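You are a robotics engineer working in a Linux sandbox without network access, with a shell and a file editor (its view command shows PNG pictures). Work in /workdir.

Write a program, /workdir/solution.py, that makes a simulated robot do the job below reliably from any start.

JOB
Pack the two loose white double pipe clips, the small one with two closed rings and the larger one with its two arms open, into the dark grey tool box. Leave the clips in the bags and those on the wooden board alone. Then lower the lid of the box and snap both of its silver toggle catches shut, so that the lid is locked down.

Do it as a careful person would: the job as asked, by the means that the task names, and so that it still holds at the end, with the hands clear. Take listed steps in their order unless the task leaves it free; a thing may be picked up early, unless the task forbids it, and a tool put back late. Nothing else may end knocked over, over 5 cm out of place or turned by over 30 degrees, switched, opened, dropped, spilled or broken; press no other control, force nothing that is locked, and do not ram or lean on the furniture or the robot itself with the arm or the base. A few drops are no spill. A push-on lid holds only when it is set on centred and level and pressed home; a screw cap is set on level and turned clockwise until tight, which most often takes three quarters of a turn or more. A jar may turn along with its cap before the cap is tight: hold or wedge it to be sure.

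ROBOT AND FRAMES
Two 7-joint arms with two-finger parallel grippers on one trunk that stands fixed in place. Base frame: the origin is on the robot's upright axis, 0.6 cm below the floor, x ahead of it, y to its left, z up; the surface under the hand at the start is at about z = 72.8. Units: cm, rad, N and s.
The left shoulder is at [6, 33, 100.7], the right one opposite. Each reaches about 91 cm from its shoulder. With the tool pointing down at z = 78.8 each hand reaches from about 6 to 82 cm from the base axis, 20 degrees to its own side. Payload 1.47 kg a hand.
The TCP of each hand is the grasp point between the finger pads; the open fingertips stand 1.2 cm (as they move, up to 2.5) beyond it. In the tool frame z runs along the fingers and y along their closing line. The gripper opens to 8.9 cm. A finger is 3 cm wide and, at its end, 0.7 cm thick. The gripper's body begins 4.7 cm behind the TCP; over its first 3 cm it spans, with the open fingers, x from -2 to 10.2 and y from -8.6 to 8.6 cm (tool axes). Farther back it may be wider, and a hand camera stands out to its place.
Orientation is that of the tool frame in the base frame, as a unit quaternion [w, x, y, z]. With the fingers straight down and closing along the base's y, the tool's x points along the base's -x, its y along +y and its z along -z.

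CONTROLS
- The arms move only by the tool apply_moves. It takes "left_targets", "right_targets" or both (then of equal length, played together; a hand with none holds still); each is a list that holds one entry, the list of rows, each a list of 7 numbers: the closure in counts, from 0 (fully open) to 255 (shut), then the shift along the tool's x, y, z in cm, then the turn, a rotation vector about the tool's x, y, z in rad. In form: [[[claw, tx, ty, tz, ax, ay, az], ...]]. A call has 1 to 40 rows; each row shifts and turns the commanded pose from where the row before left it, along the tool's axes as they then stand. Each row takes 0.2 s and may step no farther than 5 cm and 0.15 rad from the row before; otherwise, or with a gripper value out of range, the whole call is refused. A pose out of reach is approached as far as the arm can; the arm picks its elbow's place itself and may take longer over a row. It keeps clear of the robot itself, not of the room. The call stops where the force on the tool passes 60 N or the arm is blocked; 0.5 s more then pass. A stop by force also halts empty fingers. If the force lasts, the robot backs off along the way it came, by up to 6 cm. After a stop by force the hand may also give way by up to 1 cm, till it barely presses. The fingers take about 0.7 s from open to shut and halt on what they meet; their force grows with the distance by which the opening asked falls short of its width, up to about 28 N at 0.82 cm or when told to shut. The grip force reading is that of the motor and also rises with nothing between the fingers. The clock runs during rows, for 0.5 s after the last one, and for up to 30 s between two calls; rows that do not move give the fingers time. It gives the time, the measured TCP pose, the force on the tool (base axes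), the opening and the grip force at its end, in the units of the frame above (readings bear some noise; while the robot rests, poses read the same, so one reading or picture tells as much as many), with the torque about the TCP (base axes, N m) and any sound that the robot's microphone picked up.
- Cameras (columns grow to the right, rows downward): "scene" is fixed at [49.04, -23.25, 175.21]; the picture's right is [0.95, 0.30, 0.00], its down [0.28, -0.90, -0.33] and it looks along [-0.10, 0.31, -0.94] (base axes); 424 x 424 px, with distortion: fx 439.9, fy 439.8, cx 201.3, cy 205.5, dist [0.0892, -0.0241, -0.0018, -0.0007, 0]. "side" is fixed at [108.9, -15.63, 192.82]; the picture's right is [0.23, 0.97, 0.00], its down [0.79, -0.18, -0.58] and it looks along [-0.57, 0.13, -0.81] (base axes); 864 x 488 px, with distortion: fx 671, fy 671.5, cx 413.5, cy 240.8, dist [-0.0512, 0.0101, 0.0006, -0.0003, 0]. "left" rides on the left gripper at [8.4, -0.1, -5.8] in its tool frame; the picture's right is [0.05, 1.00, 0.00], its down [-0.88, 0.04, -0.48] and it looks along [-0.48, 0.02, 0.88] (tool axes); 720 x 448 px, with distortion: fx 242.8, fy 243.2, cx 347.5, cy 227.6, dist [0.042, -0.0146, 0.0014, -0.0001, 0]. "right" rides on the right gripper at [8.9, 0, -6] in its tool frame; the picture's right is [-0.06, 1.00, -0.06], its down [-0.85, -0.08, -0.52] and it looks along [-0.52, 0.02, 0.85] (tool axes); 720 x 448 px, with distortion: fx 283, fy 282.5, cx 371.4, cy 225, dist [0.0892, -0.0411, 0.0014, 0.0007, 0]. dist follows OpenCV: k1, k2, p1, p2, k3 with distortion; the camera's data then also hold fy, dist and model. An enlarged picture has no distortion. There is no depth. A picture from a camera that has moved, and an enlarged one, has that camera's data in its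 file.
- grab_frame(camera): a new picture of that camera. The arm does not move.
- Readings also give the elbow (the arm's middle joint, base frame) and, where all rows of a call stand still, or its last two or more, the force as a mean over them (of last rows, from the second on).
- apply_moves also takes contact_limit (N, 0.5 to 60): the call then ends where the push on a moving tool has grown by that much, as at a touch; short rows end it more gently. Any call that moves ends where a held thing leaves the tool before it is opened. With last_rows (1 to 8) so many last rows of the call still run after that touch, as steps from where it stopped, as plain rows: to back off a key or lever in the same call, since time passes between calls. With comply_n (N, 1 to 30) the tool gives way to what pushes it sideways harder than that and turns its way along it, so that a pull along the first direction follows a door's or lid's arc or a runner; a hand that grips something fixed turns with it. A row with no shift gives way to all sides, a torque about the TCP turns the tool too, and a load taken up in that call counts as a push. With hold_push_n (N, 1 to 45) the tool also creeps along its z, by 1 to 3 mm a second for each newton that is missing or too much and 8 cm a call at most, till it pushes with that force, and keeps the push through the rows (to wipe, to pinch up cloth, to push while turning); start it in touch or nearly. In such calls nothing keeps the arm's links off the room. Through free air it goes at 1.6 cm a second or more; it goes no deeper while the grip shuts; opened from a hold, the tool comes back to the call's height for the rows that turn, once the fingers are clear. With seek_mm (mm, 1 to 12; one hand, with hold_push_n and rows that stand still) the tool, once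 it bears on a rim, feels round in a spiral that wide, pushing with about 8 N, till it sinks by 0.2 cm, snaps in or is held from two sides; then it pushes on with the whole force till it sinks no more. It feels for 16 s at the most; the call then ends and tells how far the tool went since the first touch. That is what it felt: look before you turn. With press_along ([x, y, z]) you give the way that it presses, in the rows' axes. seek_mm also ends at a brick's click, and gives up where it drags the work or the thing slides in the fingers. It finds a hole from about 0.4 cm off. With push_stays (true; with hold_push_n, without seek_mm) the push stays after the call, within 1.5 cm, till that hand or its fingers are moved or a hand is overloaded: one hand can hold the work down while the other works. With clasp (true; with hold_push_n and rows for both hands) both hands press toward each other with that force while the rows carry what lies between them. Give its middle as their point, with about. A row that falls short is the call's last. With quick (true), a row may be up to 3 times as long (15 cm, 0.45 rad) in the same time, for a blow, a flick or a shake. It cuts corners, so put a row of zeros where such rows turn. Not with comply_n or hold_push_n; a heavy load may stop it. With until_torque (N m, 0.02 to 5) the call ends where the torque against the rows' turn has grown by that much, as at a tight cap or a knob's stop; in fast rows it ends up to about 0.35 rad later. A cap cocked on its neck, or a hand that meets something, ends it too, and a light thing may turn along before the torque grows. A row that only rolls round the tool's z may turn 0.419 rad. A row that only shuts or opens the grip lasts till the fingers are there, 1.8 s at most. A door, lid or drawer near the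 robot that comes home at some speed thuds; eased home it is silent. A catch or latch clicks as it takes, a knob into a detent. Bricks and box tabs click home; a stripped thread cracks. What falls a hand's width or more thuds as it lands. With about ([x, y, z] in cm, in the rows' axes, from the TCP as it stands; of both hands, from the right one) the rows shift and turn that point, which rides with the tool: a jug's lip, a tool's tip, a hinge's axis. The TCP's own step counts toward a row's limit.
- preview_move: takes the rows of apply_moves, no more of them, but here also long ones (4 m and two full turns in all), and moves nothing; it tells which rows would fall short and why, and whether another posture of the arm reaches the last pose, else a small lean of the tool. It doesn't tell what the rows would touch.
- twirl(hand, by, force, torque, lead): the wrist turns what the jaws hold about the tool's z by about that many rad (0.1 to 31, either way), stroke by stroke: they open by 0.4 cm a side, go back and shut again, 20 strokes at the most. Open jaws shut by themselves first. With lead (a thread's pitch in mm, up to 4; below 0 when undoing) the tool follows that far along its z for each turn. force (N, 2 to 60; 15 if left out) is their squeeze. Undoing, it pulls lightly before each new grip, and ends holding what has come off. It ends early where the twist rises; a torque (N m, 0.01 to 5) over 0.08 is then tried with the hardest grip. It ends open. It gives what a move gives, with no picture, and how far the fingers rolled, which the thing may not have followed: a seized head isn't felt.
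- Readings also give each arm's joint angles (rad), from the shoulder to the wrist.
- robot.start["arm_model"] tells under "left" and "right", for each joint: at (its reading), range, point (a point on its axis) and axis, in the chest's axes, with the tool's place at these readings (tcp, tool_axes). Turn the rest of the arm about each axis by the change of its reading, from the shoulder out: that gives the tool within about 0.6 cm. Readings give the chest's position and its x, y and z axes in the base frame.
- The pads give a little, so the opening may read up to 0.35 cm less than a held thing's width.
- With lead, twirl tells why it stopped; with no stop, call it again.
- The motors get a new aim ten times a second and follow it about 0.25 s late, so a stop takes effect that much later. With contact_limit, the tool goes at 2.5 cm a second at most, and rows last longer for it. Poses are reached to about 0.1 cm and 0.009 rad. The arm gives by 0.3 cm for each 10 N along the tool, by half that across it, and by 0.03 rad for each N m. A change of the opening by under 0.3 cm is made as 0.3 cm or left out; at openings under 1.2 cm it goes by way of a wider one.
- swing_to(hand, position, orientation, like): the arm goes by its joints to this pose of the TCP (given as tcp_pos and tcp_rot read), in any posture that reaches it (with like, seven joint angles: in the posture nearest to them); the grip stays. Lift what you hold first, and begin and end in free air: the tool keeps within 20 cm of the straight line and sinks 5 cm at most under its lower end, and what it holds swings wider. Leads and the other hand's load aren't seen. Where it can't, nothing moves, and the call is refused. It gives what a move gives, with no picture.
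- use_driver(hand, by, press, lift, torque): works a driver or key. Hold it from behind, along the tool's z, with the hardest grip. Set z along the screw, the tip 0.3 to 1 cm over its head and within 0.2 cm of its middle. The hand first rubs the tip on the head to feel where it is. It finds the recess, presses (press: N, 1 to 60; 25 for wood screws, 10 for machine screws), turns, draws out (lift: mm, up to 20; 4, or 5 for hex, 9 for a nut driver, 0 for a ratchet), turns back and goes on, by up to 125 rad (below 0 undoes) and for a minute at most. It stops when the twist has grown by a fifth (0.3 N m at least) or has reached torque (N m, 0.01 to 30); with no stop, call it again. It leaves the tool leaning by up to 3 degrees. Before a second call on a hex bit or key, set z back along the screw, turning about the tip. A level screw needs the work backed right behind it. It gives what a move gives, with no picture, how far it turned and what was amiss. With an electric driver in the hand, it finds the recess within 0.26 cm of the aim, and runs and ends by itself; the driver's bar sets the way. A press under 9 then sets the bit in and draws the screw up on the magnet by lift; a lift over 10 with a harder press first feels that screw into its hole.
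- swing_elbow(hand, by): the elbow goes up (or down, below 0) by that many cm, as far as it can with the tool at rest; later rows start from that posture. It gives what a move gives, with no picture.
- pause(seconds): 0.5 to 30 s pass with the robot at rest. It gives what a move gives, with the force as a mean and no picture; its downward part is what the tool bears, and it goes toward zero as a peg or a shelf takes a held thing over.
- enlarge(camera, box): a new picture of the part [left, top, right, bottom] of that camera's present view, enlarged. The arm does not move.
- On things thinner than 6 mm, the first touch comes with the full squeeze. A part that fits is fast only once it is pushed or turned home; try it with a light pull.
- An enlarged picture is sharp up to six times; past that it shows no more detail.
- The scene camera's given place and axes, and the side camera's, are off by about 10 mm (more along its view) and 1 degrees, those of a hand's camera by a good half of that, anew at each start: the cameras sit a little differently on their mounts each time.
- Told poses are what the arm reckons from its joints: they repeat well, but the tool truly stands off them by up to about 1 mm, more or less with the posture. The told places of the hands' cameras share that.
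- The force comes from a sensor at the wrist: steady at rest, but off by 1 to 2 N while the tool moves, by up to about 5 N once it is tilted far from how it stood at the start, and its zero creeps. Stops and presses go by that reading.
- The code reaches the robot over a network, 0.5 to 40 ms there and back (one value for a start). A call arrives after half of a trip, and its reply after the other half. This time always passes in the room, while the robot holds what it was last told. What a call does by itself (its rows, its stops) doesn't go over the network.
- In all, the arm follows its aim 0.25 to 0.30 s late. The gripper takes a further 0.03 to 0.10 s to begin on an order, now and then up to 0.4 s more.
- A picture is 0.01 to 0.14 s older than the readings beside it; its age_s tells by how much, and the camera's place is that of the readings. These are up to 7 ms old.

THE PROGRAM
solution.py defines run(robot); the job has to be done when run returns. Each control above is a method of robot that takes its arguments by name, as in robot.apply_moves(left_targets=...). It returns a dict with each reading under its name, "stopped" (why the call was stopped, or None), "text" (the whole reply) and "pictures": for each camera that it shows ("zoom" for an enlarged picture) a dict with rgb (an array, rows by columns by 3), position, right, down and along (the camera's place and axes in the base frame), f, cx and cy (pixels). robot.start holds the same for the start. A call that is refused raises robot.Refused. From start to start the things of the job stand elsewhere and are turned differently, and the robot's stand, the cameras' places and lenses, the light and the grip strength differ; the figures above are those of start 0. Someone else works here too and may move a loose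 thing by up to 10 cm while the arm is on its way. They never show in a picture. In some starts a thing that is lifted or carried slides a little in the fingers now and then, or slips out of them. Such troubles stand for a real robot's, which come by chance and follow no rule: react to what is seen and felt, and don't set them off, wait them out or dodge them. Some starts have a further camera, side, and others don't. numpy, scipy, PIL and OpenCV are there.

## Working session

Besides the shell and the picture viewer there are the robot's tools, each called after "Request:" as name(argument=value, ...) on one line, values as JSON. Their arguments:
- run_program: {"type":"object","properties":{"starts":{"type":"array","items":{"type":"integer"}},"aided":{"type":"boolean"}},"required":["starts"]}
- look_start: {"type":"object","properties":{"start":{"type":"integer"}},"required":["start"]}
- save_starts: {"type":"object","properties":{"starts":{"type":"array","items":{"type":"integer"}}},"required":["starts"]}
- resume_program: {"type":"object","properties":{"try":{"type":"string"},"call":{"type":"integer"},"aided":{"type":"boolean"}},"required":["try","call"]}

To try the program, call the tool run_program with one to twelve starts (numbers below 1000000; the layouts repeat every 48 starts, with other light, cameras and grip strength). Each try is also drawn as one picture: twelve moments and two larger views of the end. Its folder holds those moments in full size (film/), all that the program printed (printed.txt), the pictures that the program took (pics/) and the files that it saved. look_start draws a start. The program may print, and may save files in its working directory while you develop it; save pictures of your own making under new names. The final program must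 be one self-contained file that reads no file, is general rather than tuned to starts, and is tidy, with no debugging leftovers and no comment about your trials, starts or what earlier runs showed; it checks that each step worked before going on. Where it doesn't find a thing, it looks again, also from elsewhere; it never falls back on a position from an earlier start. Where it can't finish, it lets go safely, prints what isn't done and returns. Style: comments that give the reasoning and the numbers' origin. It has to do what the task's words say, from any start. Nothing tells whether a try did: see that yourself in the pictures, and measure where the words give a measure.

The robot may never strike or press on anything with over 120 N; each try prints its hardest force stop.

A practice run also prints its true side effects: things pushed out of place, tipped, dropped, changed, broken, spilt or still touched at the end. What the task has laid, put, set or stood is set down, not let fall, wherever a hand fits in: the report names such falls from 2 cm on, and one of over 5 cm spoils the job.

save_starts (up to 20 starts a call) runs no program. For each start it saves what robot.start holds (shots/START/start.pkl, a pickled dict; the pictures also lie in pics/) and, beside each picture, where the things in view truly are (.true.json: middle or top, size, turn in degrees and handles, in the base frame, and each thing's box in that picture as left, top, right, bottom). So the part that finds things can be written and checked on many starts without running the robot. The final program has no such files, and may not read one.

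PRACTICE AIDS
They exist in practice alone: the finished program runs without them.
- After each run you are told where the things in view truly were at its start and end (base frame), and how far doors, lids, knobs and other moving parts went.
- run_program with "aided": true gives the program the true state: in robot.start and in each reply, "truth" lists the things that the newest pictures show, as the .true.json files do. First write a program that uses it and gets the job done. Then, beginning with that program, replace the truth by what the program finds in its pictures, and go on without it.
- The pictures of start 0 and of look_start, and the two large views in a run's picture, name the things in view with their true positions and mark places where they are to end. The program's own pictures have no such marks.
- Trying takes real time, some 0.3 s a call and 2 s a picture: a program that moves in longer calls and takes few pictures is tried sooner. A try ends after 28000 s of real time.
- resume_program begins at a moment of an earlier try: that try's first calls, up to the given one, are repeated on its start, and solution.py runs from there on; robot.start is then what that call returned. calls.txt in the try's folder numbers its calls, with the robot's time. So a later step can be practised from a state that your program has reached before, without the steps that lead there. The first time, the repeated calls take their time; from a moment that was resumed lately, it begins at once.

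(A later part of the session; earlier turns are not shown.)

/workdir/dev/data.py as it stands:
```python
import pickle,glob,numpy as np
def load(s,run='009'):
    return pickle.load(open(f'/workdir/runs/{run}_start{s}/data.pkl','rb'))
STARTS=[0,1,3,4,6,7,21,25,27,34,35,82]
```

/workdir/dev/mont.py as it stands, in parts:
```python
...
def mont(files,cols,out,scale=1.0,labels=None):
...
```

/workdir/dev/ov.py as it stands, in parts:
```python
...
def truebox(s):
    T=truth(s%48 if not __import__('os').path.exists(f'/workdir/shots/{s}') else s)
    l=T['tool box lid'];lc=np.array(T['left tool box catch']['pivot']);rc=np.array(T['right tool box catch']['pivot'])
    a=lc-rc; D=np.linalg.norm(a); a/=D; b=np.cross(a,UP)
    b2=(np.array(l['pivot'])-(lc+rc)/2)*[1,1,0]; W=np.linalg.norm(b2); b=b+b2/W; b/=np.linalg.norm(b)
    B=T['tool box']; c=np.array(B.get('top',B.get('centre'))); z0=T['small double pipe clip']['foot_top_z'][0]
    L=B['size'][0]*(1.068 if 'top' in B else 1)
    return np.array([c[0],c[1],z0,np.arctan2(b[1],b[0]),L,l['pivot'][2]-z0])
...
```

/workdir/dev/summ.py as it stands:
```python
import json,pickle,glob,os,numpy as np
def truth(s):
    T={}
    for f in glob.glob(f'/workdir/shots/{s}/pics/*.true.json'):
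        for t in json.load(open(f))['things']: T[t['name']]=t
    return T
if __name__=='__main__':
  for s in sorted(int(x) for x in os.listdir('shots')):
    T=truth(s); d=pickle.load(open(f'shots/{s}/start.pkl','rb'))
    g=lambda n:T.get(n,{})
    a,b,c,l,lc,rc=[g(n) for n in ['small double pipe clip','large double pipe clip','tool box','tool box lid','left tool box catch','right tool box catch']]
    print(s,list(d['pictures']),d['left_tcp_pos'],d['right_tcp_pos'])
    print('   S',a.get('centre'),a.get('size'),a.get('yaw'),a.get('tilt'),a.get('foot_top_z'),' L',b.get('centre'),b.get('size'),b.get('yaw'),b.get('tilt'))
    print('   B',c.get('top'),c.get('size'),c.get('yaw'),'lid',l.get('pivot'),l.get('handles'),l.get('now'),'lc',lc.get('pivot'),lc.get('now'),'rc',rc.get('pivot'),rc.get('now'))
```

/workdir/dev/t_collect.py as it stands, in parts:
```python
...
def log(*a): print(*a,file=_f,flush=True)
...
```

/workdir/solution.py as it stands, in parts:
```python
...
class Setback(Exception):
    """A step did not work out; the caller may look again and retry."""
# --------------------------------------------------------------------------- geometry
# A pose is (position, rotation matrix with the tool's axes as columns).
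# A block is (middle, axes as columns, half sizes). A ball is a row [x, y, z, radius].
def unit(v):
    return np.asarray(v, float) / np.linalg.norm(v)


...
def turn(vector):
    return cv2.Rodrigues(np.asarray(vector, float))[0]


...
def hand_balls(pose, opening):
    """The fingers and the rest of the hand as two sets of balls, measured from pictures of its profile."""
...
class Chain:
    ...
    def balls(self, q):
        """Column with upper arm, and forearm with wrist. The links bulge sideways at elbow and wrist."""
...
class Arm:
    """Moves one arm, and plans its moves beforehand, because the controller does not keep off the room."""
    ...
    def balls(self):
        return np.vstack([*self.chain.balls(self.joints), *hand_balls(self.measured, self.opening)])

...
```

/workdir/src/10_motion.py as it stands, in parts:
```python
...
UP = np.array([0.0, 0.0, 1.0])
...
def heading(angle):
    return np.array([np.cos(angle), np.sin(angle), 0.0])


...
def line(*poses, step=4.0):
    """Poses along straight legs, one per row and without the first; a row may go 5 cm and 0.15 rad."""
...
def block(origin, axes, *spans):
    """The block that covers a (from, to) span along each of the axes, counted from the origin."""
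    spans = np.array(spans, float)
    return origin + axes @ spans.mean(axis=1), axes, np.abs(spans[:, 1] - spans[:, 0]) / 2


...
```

View /tmp/a.png

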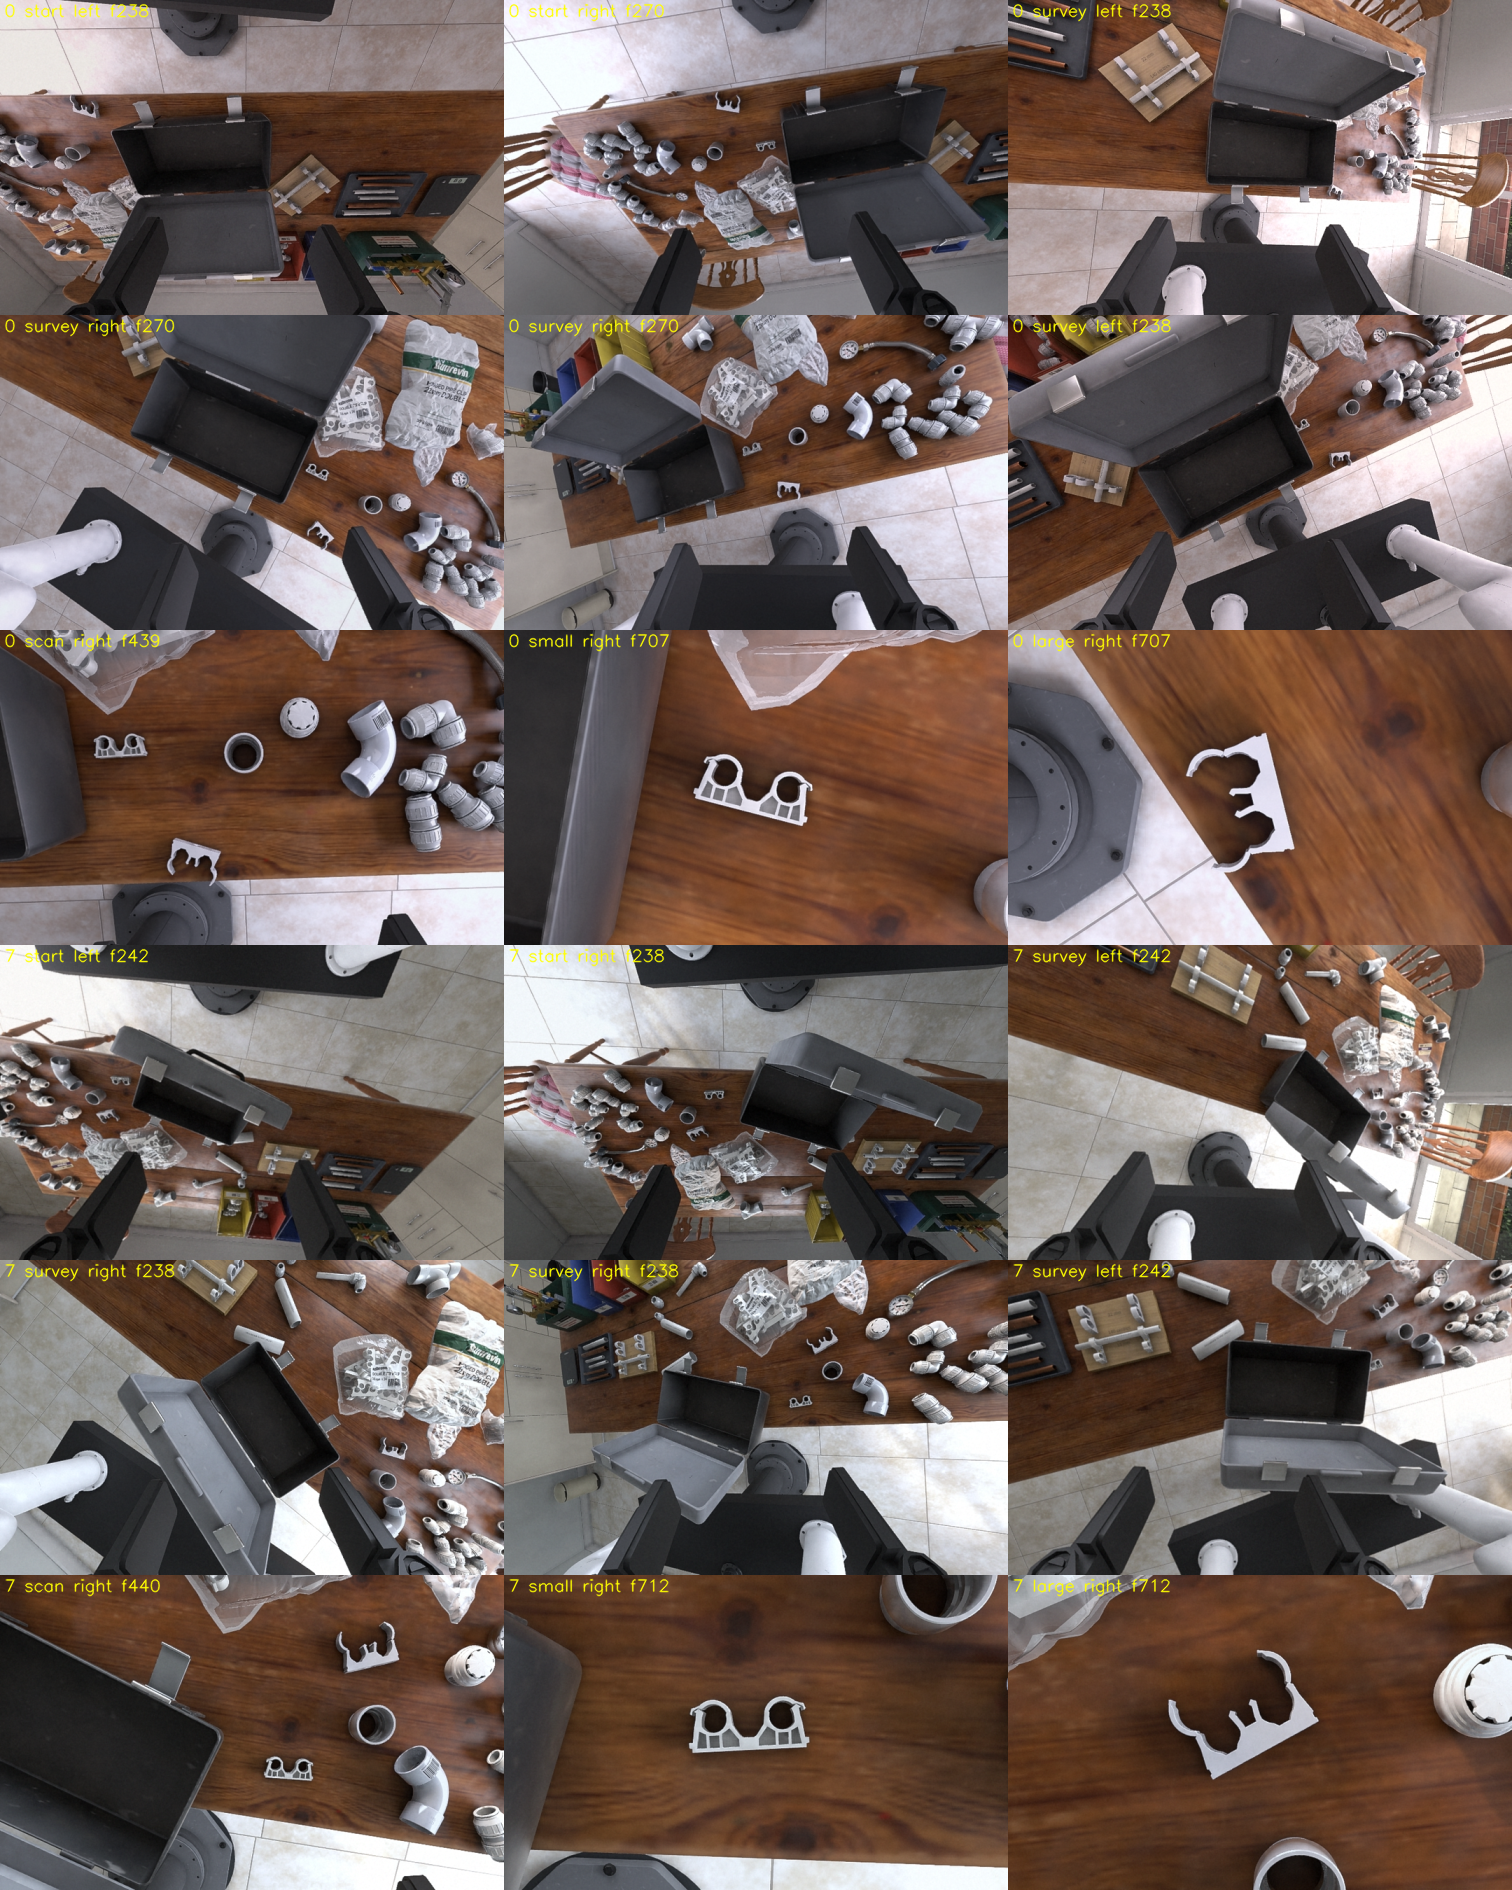

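```bash
cd /workdir && cat > src/20_camera.py <<'E'


# --------------------------------------------------------------------------- cameras

class Camera:
    """A hand's camera: its told place on the tool, and the error of that place as far as it is known."""

    def __init__(self, picture, pose):
        p, R = pose
        self.offset = R.T @ (np.array(picture["position"]) - p)
        self.axes = R.T @ np.column_stack([picture["right"], picture["down"], picture["along"]])
        self.f, self.centre = picture["f"], np.array([picture["cx"], picture["cy"]])
        self.size = np.array(picture["rgb"].shape[1::-1])
        self.error = np.zeros(6)    # a shift and a turn, in the camera's axes


class View:
    """An enlarged (hence undistorted) picture of a hand's camera."""

    def __init__(self, picture, camera, hidden_by=()):
        self.rgb, self.camera = np.ascontiguousarray(picture["rgb"]), camera
        self.f, self.centre = picture["f"], np.array([picture["cx"], picture["cy"]])
        self.told = (np.array(picture["position"], float),
                     np.column_stack([picture["right"], picture["down"], picture["along"]]))
        self.place(camera.error)
        # The robot's own parts, as balls, are masked out.
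        self.free = np.ones(self.rgb.shape[:2], np.uint8)
        for ball in hidden_by:
            depth = (ball[:3] - self.eye) @ self.axes[:, 2]
            if depth > ball[3] + 0.5:
                radius = self.f * (ball[3] + 0.3) * np.linalg.norm(ball[:3] - self.eye) / depth ** 2
                cv2.circle(self.free, self.project(ball[:3]).astype(int).tolist(), int(radius), 0, -1)

    def place(self, error):
        eye, axes = self.told
        self.eye, self.axes = eye + axes @ error[:3], axes @ turn(error[3:])

    def project(self, points):
        local = (points - self.eye) @ self.axes
        return np.clip(self.centre + self.f * local[..., :2] / np.maximum(local[..., 2:], 1e-3), -3e4, 3e4)

    def sample(self, image, pixels):
        """The image's values at a two-dimensional array of pixels; zero outside."""
        return cv2.remap(image, pixels.astype(np.float32), None, cv2.INTER_LINEAR)

    def colours(self, points):
        """The colours at a grid of points, and which of them are in sight."""
        pixels = self.project(points)
        return self.sample(self.rgb, pixels), self.sample(self.free * 255, pixels) == 255


def level_grid(xs, ys, z, cell):
    """Points on a level plane; rows run along y and columns along x."""
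    x, y = np.meshgrid(np.arange(*xs, cell), np.arange(*ys, cell))
    return np.dstack([x, y, np.full(x.shape, z)])


def landmarks(view):
    """Distinct spots, as directions in the camera's axes with their descriptors.

    They are taken from the picture as it would look straight down, where the table's grain is alike in all views.
    """
    cell = 1 / 300    # about one pixel of the unenlarged camera
    rays = level_grid((-1, 1), (-1.5, 1.5), -1.0, cell)
    rgb, seen = view.colours(view.eye + rays)
    grey = cv2.createCLAHE(2.5, (8, 8)).apply(cv2.cvtColor(rgb, cv2.COLOR_RGB2GRAY))
    sift = cv2.SIFT_create(2500, contrastThreshold=0.012, enable_precise_upscale=True)
    spots = {spot.pt: spot.size for spot in sift.detect(grey, cv2.erode(seen.astype(np.uint8), np.ones((11, 11))))}
    spots, descriptors = sift.compute(grey, [cv2.KeyPoint(x, y, size, 0) for (x, y), size in spots.items()])
    if len(spots) < 2:
        return np.zeros((2, 3)), np.zeros((2, 128), np.float32)
    return (rays[0, 0] + np.array([(*spot.pt, 0) for spot in spots]) * cell) @ view.axes, descriptors


def calibrate(views):
    """Correct the cameras' places until the rays to matching spots meet. Returns the table's height."""
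    cameras = list(dict.fromkeys(view.camera for view in views))
    spots = [landmarks(view) for view in views]
    pairs, rays = [], []
    for i, j in itertools.combinations(range(len(views)), 2):
        if np.linalg.norm(views[i].eye - views[j].eye) > 8:    # a shorter base tells too little depth
            for best, second in cv2.BFMatcher().knnMatch(spots[i][1], spots[j][1], k=2):
                if best.distance < 0.75 * second.distance:
                    pairs.append((i, j))
                    rays.append((unit(spots[i][0][best.queryIdx]), unit(spots[j][0][best.trainIdx])))
    if len(pairs) < 100:
        raise Setback("the table was not seen")
    pairs, rays = np.array(pairs), np.array(rays)

    def meet(errors):
        """For each pair of rays: by how many mrad they miss each other, and the height where they pass."""
        for view in views:
            view.place(errors.reshape(-1, 6)[cameras.index(view.camera)])
        eyes = np.array([view.eye for view in views])[pairs]
        ways = np.einsum("nkij,nkj->nki", np.array([view.axes for view in views])[pairs], rays)
        base, normal = eyes[:, 1] - eyes[:, 0], np.cross(ways[:, 0], ways[:, 1])
        planes = np.cross(base[:, None], ways)
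        miss = 1e3 * np.sum(base * normal, axis=1) / np.sqrt(np.sum(planes ** 2, axis=(1, 2)))
        distance = np.sum(planes[:, 1] * normal, axis=1) / np.sum(normal ** 2, axis=1)
        return miss, eyes[:, 0, 2] + distance * ways[:, 0, 2]

    spread = np.tile([0.5, 0.5, 0.7, 0.01, 0.01, 0.01], len(cameras))    # the stated error of the cameras' places
    errors = np.concatenate([camera.error for camera in cameras])
    for limit in (50, 10, 3):    # false matches are weeded out as the fit tightens; a pixel is about 3 mrad
        good = np.abs(meet(errors)[0]) < limit
        pairs, rays = pairs[good], rays[good]
        errors = least_squares(lambda e: np.r_[meet(e)[0], 2 * e / spread], errors, x_scale=spread,
                               loss="soft_l1", f_scale=limit / 4).x
    heights = meet(errors)[1]
    for camera, error in zip(cameras, errors.reshape(-1, 6)):
        camera.error = error
    # The table is the level at which most spots lie, within the arms' working range.
    heights = heights[(heights > 50) & (heights < 105)]
    near = np.abs(heights[:, None] - np.arange(50, 105, 0.1)) < 0.3
    if not near.size or near.sum(axis=0).max() < 30:
        raise Setback("the table was not seen")
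    return float(np.median(heights[near[:, near.sum(axis=0).argmax()]]))
E
cat > dev/build.py <<'E'
import glob,types,sys
def source(extra=()):
    return ''.join(open(f).read() for f in sorted(glob.glob('/workdir/src/*.py'))+list(extra))
def module():
    open('/tmp/sol.py','w').write(source()); sys.path.insert(0,'/tmp'); import sol; return sol
if __name__=='__main__':
    open('/workdir/solution.py','w').write(source(sys.argv[1:]))
E
cat >> dev/data.py <<'E'
class R0:
    def __init__(s,start): s.start=start
def views(S,s,run='009'):
    D=load(s,run); st=D['start']; rd=dict(st)
    A={h:S.Arm(R0(st),h,rd) for h in ('left','right')}
    C={h:S.Camera(st['pictures'][h],A[h].measured) for h in A}
    V=[]
    for d in D['data']:
        if d['cam'] not in A: continue
        rd.update(d['rd']); a=A[d['cam']]; o=A['left' if d['cam']=='right' else 'right']
        v=S.View(d['pic'],C[d['cam']],np.vstack([*S.hand_balls(a.measured,a.opening),o.balls()])); v.tag=d['tag']; V.append(v)
    return V,C,{t['name']:t for t in st['truth']}
E
cat > dev/e_cal.py <<'E'
import sys,time; sys.path.insert(0,'/workdir/dev')
from data import *; import build; S=build.module()
np.set_printoptions(precision=2,suppress=True,linewidth=200)
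for s in STARTS:
    V,C,T=views(S,s); z0=T['small double pipe clip']['foot_top_z'][0]; out=[]
    for sel in (V[:6],V[:7],V):
        for c in C.values(): c.error=np.zeros(6)
        t=time.time(); z=S.calibrate(sel); out.append((z-z0,C['right'].error*[1,1,1,57,57,57]))
    print(s,*[f'{a:.2f} {b}' for a,b in out],C['left'].error*[1,1,1,57,57,57],f'{time.time()-t:.1f}s')
E
python3 dev/e_cal.py
```

```text
0 0.46 [ 0.07 -0.23 -0.8  -0.15  0.18  0.38] 0.13 [ 0.13 -0.33 -0.36 -0.15  0.17  0.38] 0.09 [ 0.1  -0.41 -0.31 -0.21  0.19  0.36] [-0.33 -0.54 -0.2  -0.18  0.38 -0.45] 1.6s
1 0.66 [ 0.56 -0.93 -1.44 -0.37 -0.46  0.57] 0.28 [ 0.63 -1.06 -0.82 -0.39 -0.48  0.56] 0.29 [ 0.68 -1.07 -0.77 -0.38 -0.51  0.58] [ 0.36  0.36 -0.76 -0.06  0.52  0.25] 1.8s
3 -0.45 [ 0.55  0.    0.01 -0.11  0.07  0.4 ] -0.19 [ 0.47  0.05 -0.38 -0.12  0.1   0.35] -0.10 [ 0.42  0.13 -0.57 -0.07  0.13  0.32] [ 0.33  0.01 -1.1  -0.17  0.16  0.4 ] 1.8s
4 0.20 [-0.46  0.06  0.92 -0.26  0.33 -0.52] 0.32 [-0.28 -0.13  0.94 -0.43  0.19 -0.28] 0.30 [-0.24 -0.16  0.91 -0.45  0.15 -0.24] [ 0.24  0.37 -0.21 -0.1   0.16 -0.06] 1.9s
6 -0.30 [-0.2   0.26  0.77  0.31  0.09  0.2 ] -0.01 [-0.27  0.36  0.34  0.33  0.1   0.14] -0.02 [-0.27  0.32  0.27  0.3   0.11  0.09] [-0.14  0.6   1.02 -0.57 -0.29  0.12] 2.0s
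7 -0.08 [ 0.59 -0.14  0.58 -0.45  0.21 -0.69] -0.01 [ 0.62 -0.1   0.41 -0.44  0.18 -0.55] 0.13 [ 0.59 -0.07  0.19 -0.45  0.19 -0.46] [-0.06 -0.01  0.03 -0.24 -0.3   0.09] 2.0s
21 0.53 [-0.18  0.04 -1.48 -0.11  0.02 -0.57] 0.31 [ 0.01 -0.18 -0.87 -0.22 -0.09 -0.46] 0.26 [-0.02 -0.13 -0.76 -0.16 -0.06 -0.36] [ 0.61 -0.81 -0.39 -0.38 -0.21 -0.57] 1.7s
25 0.79 [ 0.72  0.59 -1.39 -0.46 -0.05  0.16] 0.10 [ 0.84  0.3  -0.35 -0.49 -0.04  0.06] 0.02 [ 0.78  0.24 -0.28 -0.53  0.01  0.1 ] [ 0.03 -0.34  0.04 -0.37 -0.13 -0.76] 1.9s
27 0.26 [ 0.04  0.33  1.49 -0.59  1.04 -0.54] 0.14 [ 0.05  0.28  1.7  -0.59  1.05 -0.58] 0.17 [ 0.05  0.27  1.64 -0.6   1.04 -0.58] [ 0.1  -0.65 -0.91 -0.23 -0.32 -0.29] 2.1s
34 0.20 [ 0.33  0.22 -0.11  0.43 -0.29 -0.32] 0.08 [ 0.37  0.22  0.09  0.46 -0.3  -0.33] -0.04 [ 0.28  0.01  0.14  0.33 -0.22 -0.24] [ 0.36  0.   -0.21 -0.07  0.31  0.23] 1.8s
35 -1.16 [ 0.46 -0.41  1.98 -0.24 -0.2   0.26] -0.31 [ 0.28 -0.14  0.67 -0.27 -0.18  0.22] -0.28 [ 0.25 -0.15  0.49 -0.3  -0.15  0.2 ] [ 0.8  -0.27 -0.46 -0.32 -0.72  0.15] 1.7s
82 0.12 [-0.08  0.56 -0.01  0.   -0.58 -0.71] 0.13 [-0.01  0.32 -0.08 -0.22 -0.65 -0.64] 0.18 [-0.14  0.51  0.16  0.02 -0.5  -0.61] [-0.34  0.04 -0.37 -0.63  0.22  0.1 ] 1.8s
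```

```bash
cd /workdir && python3 - <<'E'
s=open('src/20_camera.py').read()
old=s[s.index("    spread = np.tile"):]
new='''    def misfit(errors):
        miss, heights = meet(errors)
        # The cameras' error along their view shows only weakly in the pictures; a touched height settles it.
        off_level = 0 if on_table is None or touched is None else np.median(heights[on_table]) - touched
        return np.r_[miss / np.sqrt(1 + np.abs(miss) / (limit / 4)), 2 * errors / spread, 300 * off_level]

    spread = np.tile([0.5, 0.5, 0.7, 0.01, 0.01, 0.01], len(cameras))    # the stated error of the cameras' places
    errors, on_table = np.concatenate([camera.error for camera in cameras]), None
    for limit in (50, 10, 3, 3):    # false matches are weeded out as the fit tightens; a pixel is about 3 mrad
        miss, heights = meet(errors)
        good = np.abs(miss) < limit
        pairs, rays = pairs[good], rays[good]
        if limit < 10:
            # The table is the level at which most spots lie, within the arms' working range.
            near = np.abs(heights[good, None] - np.arange(50, 105, 0.1)) < 0.3
            on_table = near[:, near.sum(axis=0).argmax()]
            if on_table.sum() < 30:
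                raise Setback("the table was not seen")
        errors = least_squares(misfit, errors, x_scale=spread).x
    for camera, error in zip(cameras, errors.reshape(-1, 6)):
        camera.error = error
    return float(np.median(meet(errors)[1][on_table]))
'''
s=s.replace(old,new).replace("def calibrate(views):","def calibrate(views, touched=None):")
open('src/20_camera.py','w').write(s)
E
cat > dev/e_cal.py <<'E'
import sys,time; sys.path.insert(0,'/workdir/dev')
from data import *; import build; S=build.module()
np.set_printoptions(precision=2,suppress=True,linewidth=200)
cal={}
for s in STARTS:
    V,C,T=views(S,s); z0=T['small double pipe clip']['foot_top_z'][0]; out=[]
    for sel,tz in ((V[:6],None),(V[:7],None),(V,None),(V,z0)):
        for c in C.values(): c.error=np.zeros(6)
        t=time.time(); z=S.calibrate(sel,tz); out.append((z-z0,C['right'].error*[1,1,1,57,57,57])); cal[s,len(sel),tz is not None]=(z,{h:C[h].error for h in C})
    print(s,*[f'{a:.2f}' for a,b in out],out[-1][1],C['left'].error*[1,1,1,57,57,57],f'{time.time()-t:.1f}s')
pickle.dump(cal,open('/workdir/dev/cal.pkl','wb'))
E
python3 dev/e_cal.py
cat >> dev/data.py <<'E'
def cviews(S,s,n=9,touch=True):
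    V,C,T=views(S,s); z,e=pickle.load(open('/workdir/dev/cal.pkl','rb'))[s,n,touch]
    for h in C: C[h].error=e[h]
    for v in V: v.place(v.camera.error)
    return V,z,T
E
cat > dev/e_hull.py <<'E'
import sys,time,cv2; sys.path.insert(0,'/workdir/dev')
from data import *; import build; S=build.module(); from mont import mont
ims=[]
for s in STARTS:
    V,z,T=cviews(S,s,6,False)
    G=S.level_grid((20,100),(-55,75),z+5,.5); dark=[];neut=[]
    for v in V[:6]:
        c,seen=v.colours(G); c=c.astype(float); hi=c.max(2); lo=c.min(2)
        n=(hi-lo)/(hi+25)<.2
        dark.append(np.where(seen,n&(hi<75),np.nan)); neut.append(np.where(seen,n,np.nan))
    d=np.nan_to_num(np.nanmean(dark,0)); n=np.nan_to_num(np.nanmean(neut,0))
    ims.append((np.dstack([n,d*n**3,d*n**3])*255).astype('u1'))
mont(ims,6,'/tmp/a.png',1.3,STARTS)
E
python3 dev/e_hull.py 2>/dev/null
```

```text
0 0.29 0.12 0.08 0.01 [ 0.1  -0.42 -0.26 -0.19  0.2   0.37] [-0.33 -0.56 -0.16 -0.17  0.37 -0.44] 9.5s
1 0.54 0.30 0.29 0.00 [ 0.66 -1.21 -0.4  -0.43 -0.48  0.59] [ 0.28  0.23 -0.37 -0.1   0.55  0.24] 12.3s
3 -0.46 -0.23 -0.13 -0.00 [ 0.41  0.14 -0.62 -0.08  0.14  0.31] [ 0.35  0.01 -1.17 -0.2   0.15  0.4 ] 2.2s
4 0.29 0.33 0.33 0.00 [-0.26 -0.3   1.2  -0.5   0.2  -0.19] [ 0.18  0.25  0.07 -0.13  0.18 -0.06] 7.2s
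6 -0.15 -0.02 -0.04 0.00 [-0.26  0.34  0.26  0.31  0.1   0.08] [-0.13  0.62  0.98 -0.56 -0.29  0.12] 2.2s
7 -0.08 0.02 0.10 0.00 [ 0.57 -0.12  0.32 -0.46  0.21 -0.45] [-0.14 -0.11  0.21 -0.28 -0.27  0.07] 10.0s
21 0.34 0.26 0.29 0.00 [ 0.01 -0.2  -0.52 -0.16 -0.07 -0.32] [ 0.49 -0.86 -0.15 -0.37 -0.15 -0.54] 9.7s
25 0.68 0.11 0.01 0.00 [ 0.79  0.23 -0.28 -0.53 -0.    0.1 ] [ 0.04 -0.34  0.06 -0.37 -0.14 -0.76] 2.3s
27 0.29 0.15 0.17 0.00 [ 0.1   0.19  1.81 -0.62  1.02 -0.57] [ 0.02 -0.7  -0.75 -0.24 -0.28 -0.31] 12.1s
34 0.15 0.04 -0.08 -0.00 [ 0.27  0.04  0.08  0.34 -0.22 -0.26] [ 0.38 -0.   -0.23 -0.07  0.3   0.22] 2.5s
35 -0.77 -0.35 -0.23 -0.01 [ 0.25 -0.02  0.22 -0.27 -0.17  0.17] [ 0.84 -0.15 -0.74 -0.31 -0.73  0.15] 16.8s
82 0.10 0.13 0.13 0.00 [-0.15  0.45  0.33  0.03 -0.5  -0.61] [-0.34 -0.04 -0.23 -0.64  0.2   0.11] 2.1s
```

View /tmp/a.png

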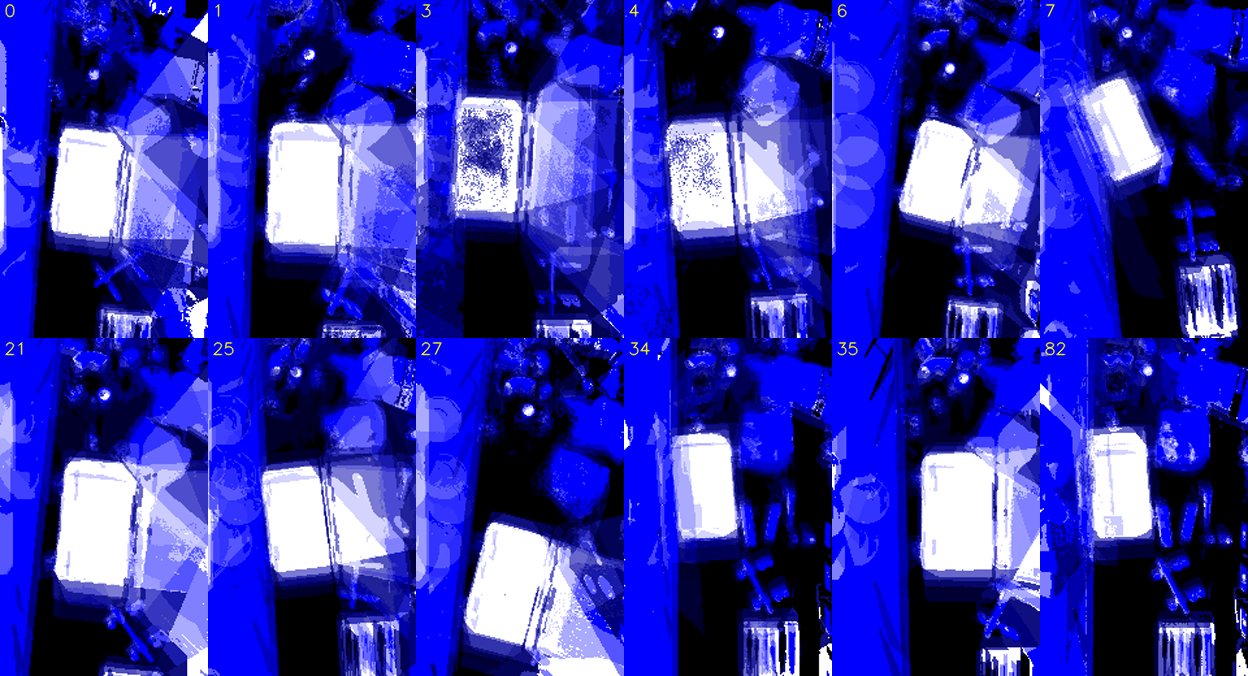

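```bash
cd /workdir && sed -i 's/else np.median(heights\[on_table\]) - touched/else heights[on_table].mean() - touched/' src/20_camera.py && cat > src/30_box.py <<'E'


# --------------------------------------------------------------------------- the tool box
LID_OPEN = np.radians(105)    # the lid's and the levers' end stops, from pictures of the box
LEVER_OPEN = np.radians(80)


class Box:
    """The box's shape. Its proportions were measured in close pictures; length and height vary apart.

    Its axes: along (the length), back (toward the hinge) and up. The lid's: along, out (from the hinge
    to its front edge) and top (out of its outer face). A side is +1 or -1, along the length.
    """

    def __init__(self, values, table):
        self.values, self.table = np.array(values, float), table
        x, y, yaw, self.length, self.height, self.lid = self.values
        self.foot = np.array([x, y, table])
        self.back, self.along = heading(yaw), heading(yaw - np.pi / 2)
        self.axes = np.column_stack([self.along, self.back, UP])
        self.half_width, self.lid_width, self.lid_height = 0.26 * self.length, 0.525 * self.length, 0.435 * self.height
        self.hinge = self.at(0, 0.265 * self.length, self.height)
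        self.floor = table + 0.42
        self.lever_length, self.lever_width = 0.41 * self.height, 0.085 * self.length

    def at(self, along, back, up):
        return self.foot + self.axes @ (along, back, up)

    def with_lid(self, angle):
        return Box([*self.values[:5], angle], self.table)

    @property
    def lid_axes(self):
        cos, sin = np.cos(self.lid), np.sin(self.lid)
        return np.column_stack([self.along, UP * sin - self.back * cos, UP * cos + self.back * sin])

    def pivot(self, side):
        return self.at(side * 0.28 * self.length, -0.266 * self.length, 0.792 * self.height)

    def lever(self, angle):
        """The direction of a catch's lever, which stands upright when shut."""
        return UP * np.cos(angle) - self.back * np.sin(angle)

    def body_block(self):
        half = self.length / 2
        return block(self.foot, self.axes, (-half, half), (-self.half_width, self.half_width), (0, self.height - 0.1))

    def lid_block(self):
        half = self.length / 2
        return block(self.hinge, self.lid_axes, (-half, half), (0.01 * half, self.lid_width), (0, self.lid_height))

    def edges(self):
        """Pieces of the straight edges of body and lid, as pairs of points; the corners are rounded."""
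        pieces = []
        for middle, axes, half in (self.body_block(), self.lid_block()):
            for level, side in itertools.product((-1, 1), repeat=2):
                marks = np.linspace(-0.88, 0.88, 7), np.linspace(-0.78, 0.78, 4)
                ends = [[(t, side, level) for t in pair] for pair in zip(marks[0], marks[0][1:])]
                ends += [[(side, t, level) for t in pair] for pair in zip(marks[1], marks[1][1:])]
                pieces.append(middle + np.array(ends) * half @ axes.T)
        return np.vstack(pieces)


def hidden(points, eye, blocks, inset=0.3):
    """Which points lie behind one of the blocks (made smaller by the inset), as seen from the eye."""
    behind = np.zeros(points.shape[:-1], bool)
    for middle, axes, half in blocks:
        start, way = (eye - middle) @ axes, (points - eye) @ axes + 1e-9
        bounds = np.stack([(inset - half - start) / way, (half - inset - start) / way])
        enter, leave = bounds.min(axis=0).max(axis=-1), bounds.max(axis=0).min(axis=-1)
        behind |= (enter < leave) & (enter < 1) & (leave > 0)
    return behind


def rim_candidates(views, table):
    """Places where the open box may stand: rectangles at rim height that are dark inside on all four sides."""
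    cell, found = 0.5, []
    for height in (11.0, 12.7, 14.4):
        grid = level_grid((-15, 125), (-60, 80), table + height, cell)
        total, count = np.full(grid.shape[:2], 0.1 * np.log(100)), np.full(grid.shape[:2], 0.1)
        for view in views:
            rgb, seen = view.colours(grid)
            total += seen * np.log(np.clip(rgb.max(axis=2), 0, 110) + 15.0)
            count += seen
        size = len(grid)
        for degrees in range(0, 180, 3):
            spin = cv2.getRotationMatrix2D((size / 2, size / 2), degrees, 1)
            light, sighted = (cv2.warpAffine(part.astype(np.float32), spin, (size, size))
                              for part in (total / count, count > 0.6 * len(views)))
            for length in np.arange(32, 51, 2.0):
                spans, score = (0.52 * length / cell, length / cell), sighted
                for axis, band in ((1, (3, int(spans[1]))), (0, (int(spans[0]), 3))):
                    mean = cv2.blur(light, band)
                    step = np.roll(mean, -2, axis) - np.roll(mean, 2, axis)
                    for side in (-1, 1):
                        score = score * np.maximum(side * np.roll(step, -side * round(spans[1 - axis] / 2), axis), 0)
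                row, column = np.unravel_index(score.argmax(), score.shape)
                x, y = grid[0, 0, :2] + cell * cv2.invertAffineTransform(spin) @ (column, row, 1)
                found.append((score.max(), x, y, np.radians(degrees), length, height))
    kept = []
    for _, *place in sorted(found, reverse=True):
        if all(np.hypot(place[0] - other[0], place[1] - other[1]) > 4 for other in kept):
            kept.append(place)
    return kept[:3]
E
cat > dev/e_rim.py <<'E'
import sys,time,cv2; sys.path.insert(0,'/workdir/dev')
from data import *; import build; S=build.module(); from mont import mont; from ov import truebox
np.set_printoptions(precision=2,suppress=True,linewidth=200)
for s in STARTS:
    V,z,T=cviews(S,s,6,False); tb=truebox(s); t=time.time(); o=[]
    for sel in (V[:6],V[:2]):
        c=np.array(S.rim_candidates(sel,z)); d=c[0]-tb[[0,1,3,4,5]]; d[2]=(np.degrees(d[2])+90)%180-90; o.append(d)
    print(s,*o,len(c),f'{time.time()-t:.1f}')
ims=[]
for s,ids in ((0,(2,3,4,5)),(34,(1,4))):
    V,z,T=cviews(S,s); tb=truebox(s); B=S.Box([*tb[[0,1,3,4,5]],S.LID_OPEN],z); E=B.edges()
    for i in ids:
        v=V[i]; k=2.2; px=v.project(E); lo=np.maximum(px.reshape(-1,2).min(0)-10,0).astype(int); 
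        im=cv2.resize((255*(v.rgb[lo[1]:lo[1]+300,lo[0]:lo[0]+360,::-1]/255)**.7).astype('u1'),None,fx=k,fy=k,interpolation=cv2.INTER_CUBIC)
        h=S.hidden(E.mean(1),v.eye,[B.body_block(),B.lid_block()])
        for p in ((px-lo+.5)*k-.5)[~h]:
            for t in (0,.5,1): cv2.circle(im,tuple(np.round((p[0]*t+p[1]*(1-t))*16).astype(int)),20,(0,255,0),-1,cv2.LINE_AA,4)
        ims.append(im)
mont(ims,2,'/tmp/a.png')
E
python3 dev/e_rim.py
```

```text
0 [-0.26  0.11 -1.24 -0.58  0.2 ] [10.74 48.52 -1.24 -4.58 -1.5 ] 3 2.0
1 [ 0.14 -0.68  0.99 -1.6  -0.3 ] [ 10.27  48.68   3.99 -11.6   -0.3 ] 3 2.1
3 [ 0.05 -0.34 -1.14 -0.4  -0.9 ] [-0.45 -0.36 -1.14 -2.4   0.8 ] 3 2.0
4 [ 0.09 -0.43 -0.9  -1.76 -1.2 ] [32.09 50.51 -0.9  -9.76  0.5 ] 3 2.0
6 [-0.04 -0.06 -0.26 -0.63 -0.4 ] [40.39 67.1  86.74  7.37  3.  ] 3 2.0
7 [-0.08 -0.19 -0.45 -1.78 -0.6 ] [-0.08 -0.19 -0.45 -1.78 -0.6 ] 3 2.0
21 [-0.57 -0.23  0.24 -2.03  0.4 ] [ 16.37  51.96   6.24 -14.03   0.4 ] 3 2.0
25 [-0.17 -0.36  1.02 -1.3  -0.5 ] [-0.17 -0.36  1.02 -1.3  -0.5 ] 3 2.0
27 [-0.43 -0.51  0.5  -1.12  0.6 ] [-0.56 -0.03  0.5  -1.12  0.6 ] 3 2.0
34 [ 0.13 -0.78  1.25 -2.3  -0.7 ] [ 1.   -3.33  1.25 -6.3  -0.7 ] 3 2.0
35 [ 0.   -0.2  -0.53 -2.75  0.4 ] [ -9.85 -63.7  -27.53 -12.75   0.4 ] 3 2.0
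82 [-0.36 -0.75  1.25 -2.34 -0.7 ] [ 0.18 -0.58 -1.75 -2.34 -0.7 ] 3 2.0
```

View /tmp/a.png

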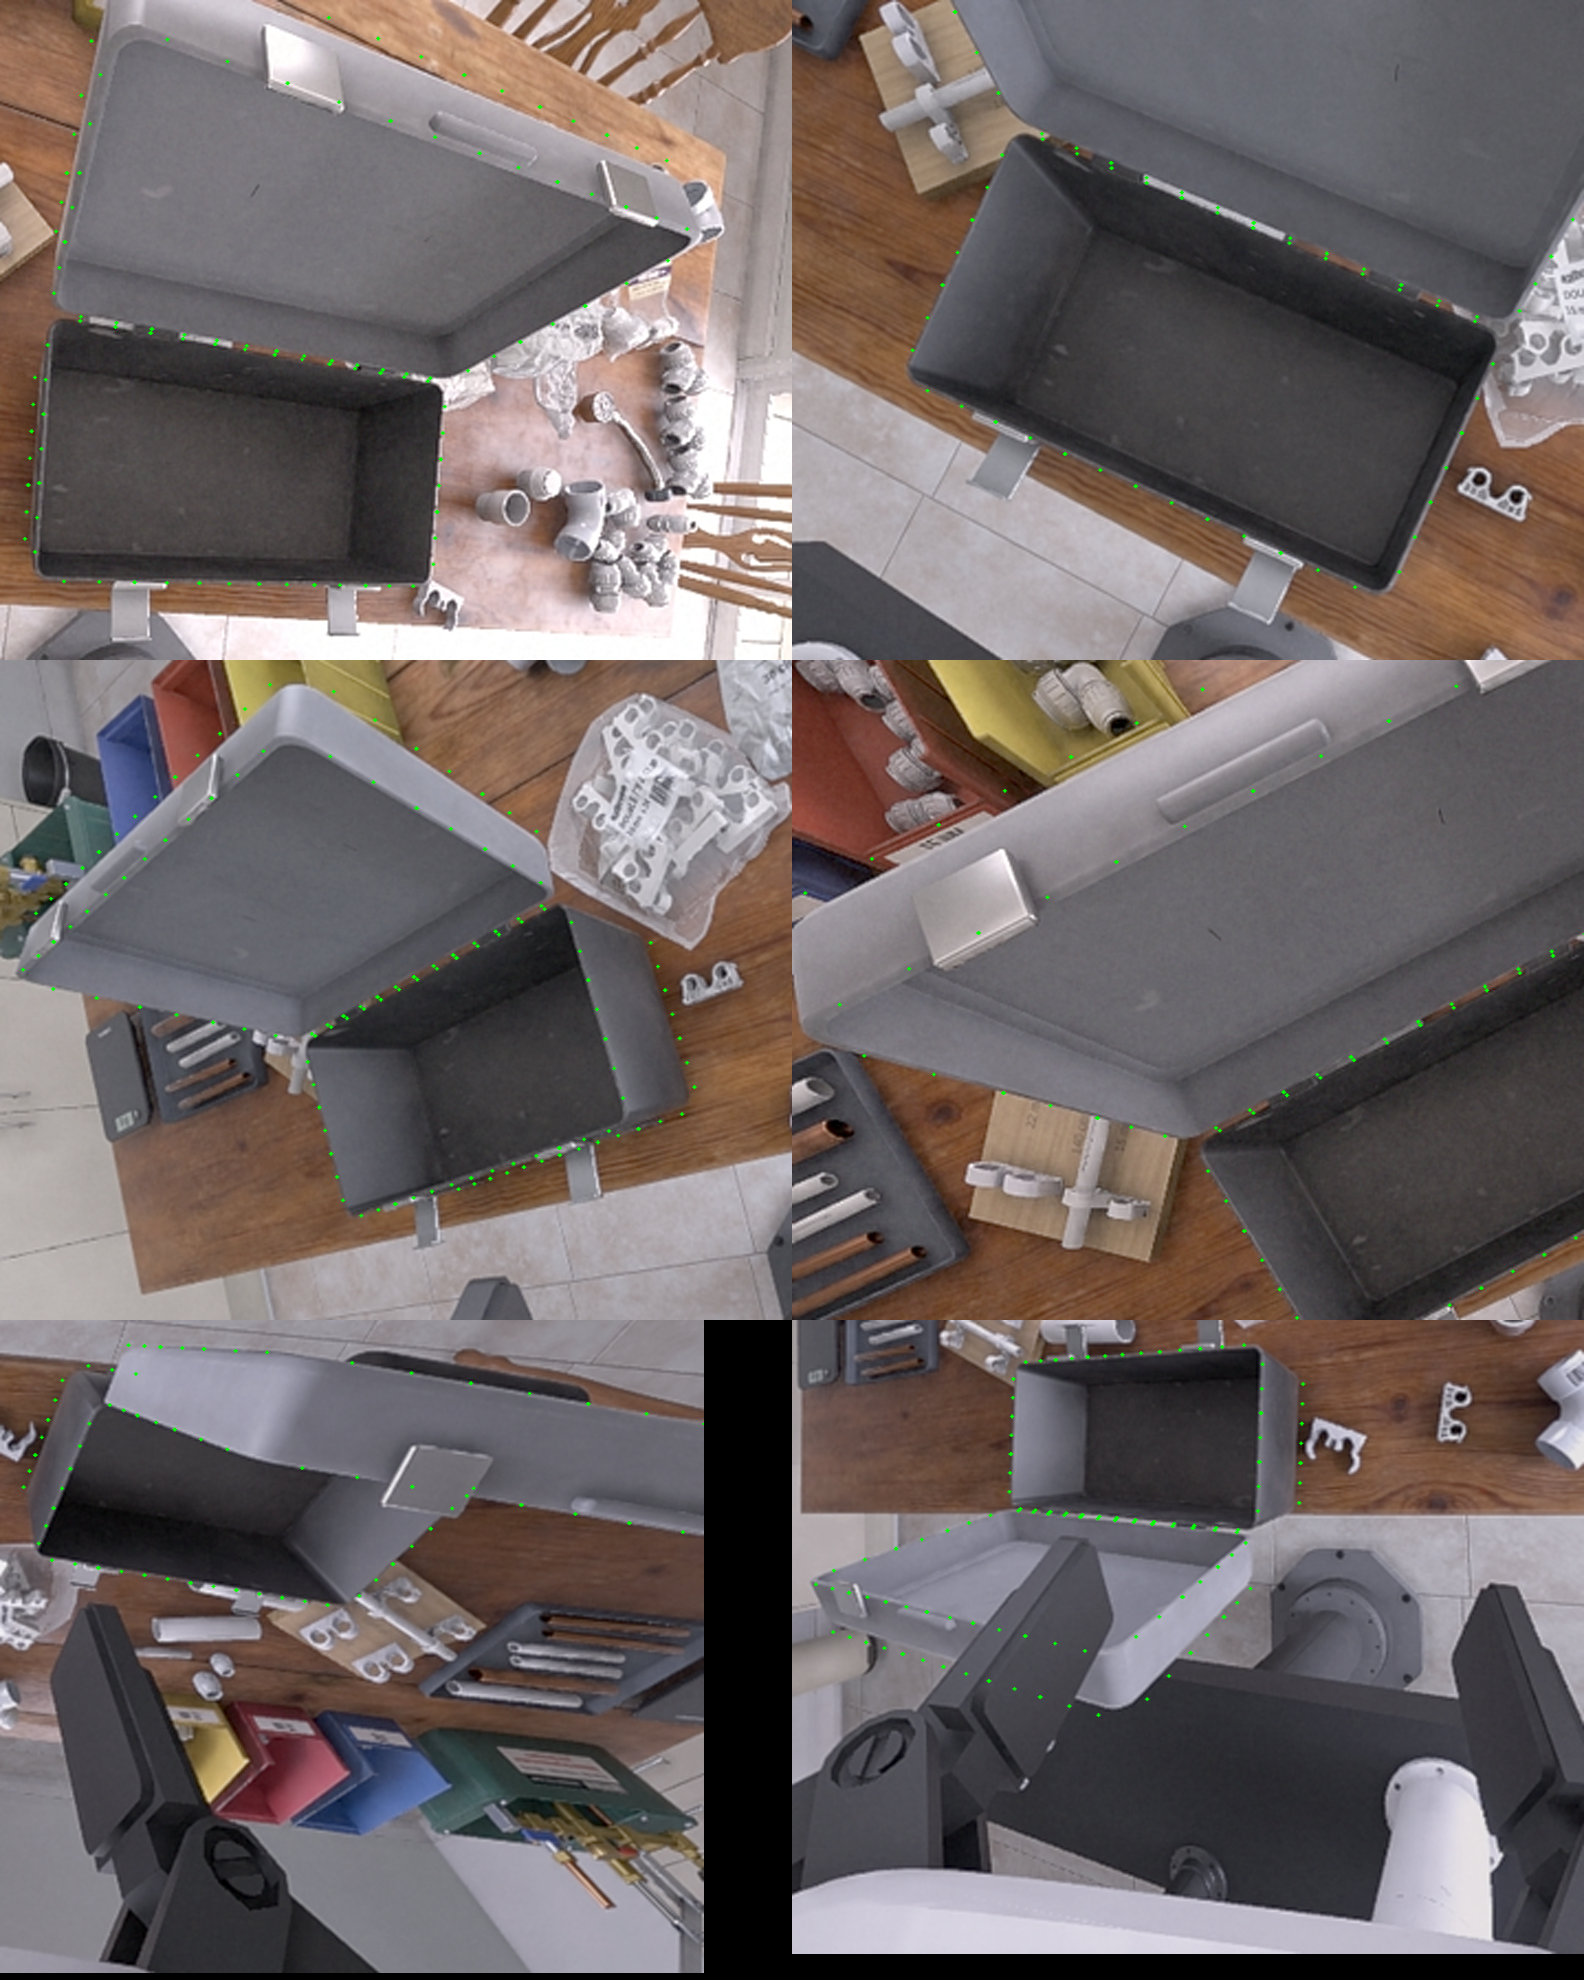

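```bash
cd /workdir && python3 - <<'E'
import sys; sys.path.insert(0,'dev')
import numpy as np
from summ import truth
r=[]
for s in list(range(36))+[1000]:
    T=truth(s)
    try:
        l=T['tool box lid'];lc=np.array(T['left tool box catch']['pivot']);rc=np.array(T['right tool box catch']['pivot']);B=T['tool box']
    except KeyError: print('miss',s); continue
    D=np.linalg.norm(lc-rc); W=np.linalg.norm((np.array(l['pivot'])-(lc+rc)/2)[:2]); z0=T['small double pipe clip']['foot_top_z'][0]
    if 'top' in B: r.append((D/B['size'][0],W/B['size'][0],B['size'][1]/B['size'][0],(l['pivot'][2]-z0)/B['size'][0],(lc[2]-z0)/(l['pivot'][2]-z0)))
r=np.array(r); print(r.mean(0),r.std(0),r.min(0),r.max(0))
E
cat > dev/e_off.py <<'E'
import sys,time,cv2; sys.path.insert(0,'/workdir/dev')
from data import *; import build; S=build.module(); from mont import mont; from ov import truebox
np.set_printoptions(precision=2,suppress=True,linewidth=200)
# for every model edge: measured offset (cm) against the viewing direction
rows={}
for s in STARTS:
    V,z,T=cviews(S,s); tb=truebox(s); B=S.Box([*tb[[0,1,3,4,5]],S.LID_OPEN],z); E=B.edges()
    names=[(p,lv,sd,k) for p in 'BL' for lv in (-1,1) for sd in (-1,1) for k in ['long']*6+['end']*3]
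    for v in V[:7]:
        img=np.log(v.rgb.astype('f4')+12)
        h=S.hidden(E,v.eye,[B.body_block(),B.lid_block()]).any(1)
        for e,n,hh in zip(E,names,h):
            if hh: continue
            m=e.mean(0); nn=S.unit(np.cross(e[1]-e[0],m-v.eye)); off=np.arange(-1.2,1.21,.05)
            P=e[0]+np.linspace(0,1,12)[:,None,None]*(e[1]-e[0])+off[None,:,None]*nn; px=v.project(P)
            if (v.sample(v.free*255,px)<255).any(): continue
            g=np.linalg.norm(np.gradient(cv2.GaussianBlur(v.sample(img,px).mean(0)[None],(0,0),1.5)[0],axis=0),axis=1)
            if g.max()<.04: continue
            ax=B.axes if n[0]=='B' else B.lid_axes; outw=ax[:,1 if n[3]=='long' else 0]*n[2]; up=ax[:,2]*n[1]
            key=(n[0],n[1],n[3],n[2] if n[3]=='long' else 0); sg=np.sign(nn@outw+1e-9)
            rows.setdefault(key,[]).append((sg*nn@outw,sg*nn@up,sg*off[g.argmax()]*40/B.length,g.max()))
ims=[];lab=[]
for k,r in rows.items():
    r=np.array(r); im=np.zeros((240,360,3),'u1'); cv2.line(im,(0,120),(360,120),(90,90,90)); cv2.line(im,(180,0),(180,240),(90,90,90)); cv2.line(im,(0,170),(360,170),(50,50,50))
    for a,b,o,g in r: cv2.circle(im,(int(180+2*np.degrees(np.arctan2(b,a))),int(120-100*o)),1,(255,255,255) if g>.12 else (0,120,255),-1)
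    ims.append(im); lab.append(str(k))
mont(ims,4,'/tmp/a.png',1,lab)
E
python3 dev/e_off.py
```

```text
[0.59800202 0.56742348 0.48714607 0.33315599 0.79205166] [0.00096189 0.00093676 0.0009217  0.01956229 0.00251235] [0.59625267 0.56510152 0.48546512 0.29355609 0.78571429] [0.60003727 0.56907482 0.48901099 0.38507463 0.7962963 ]
```

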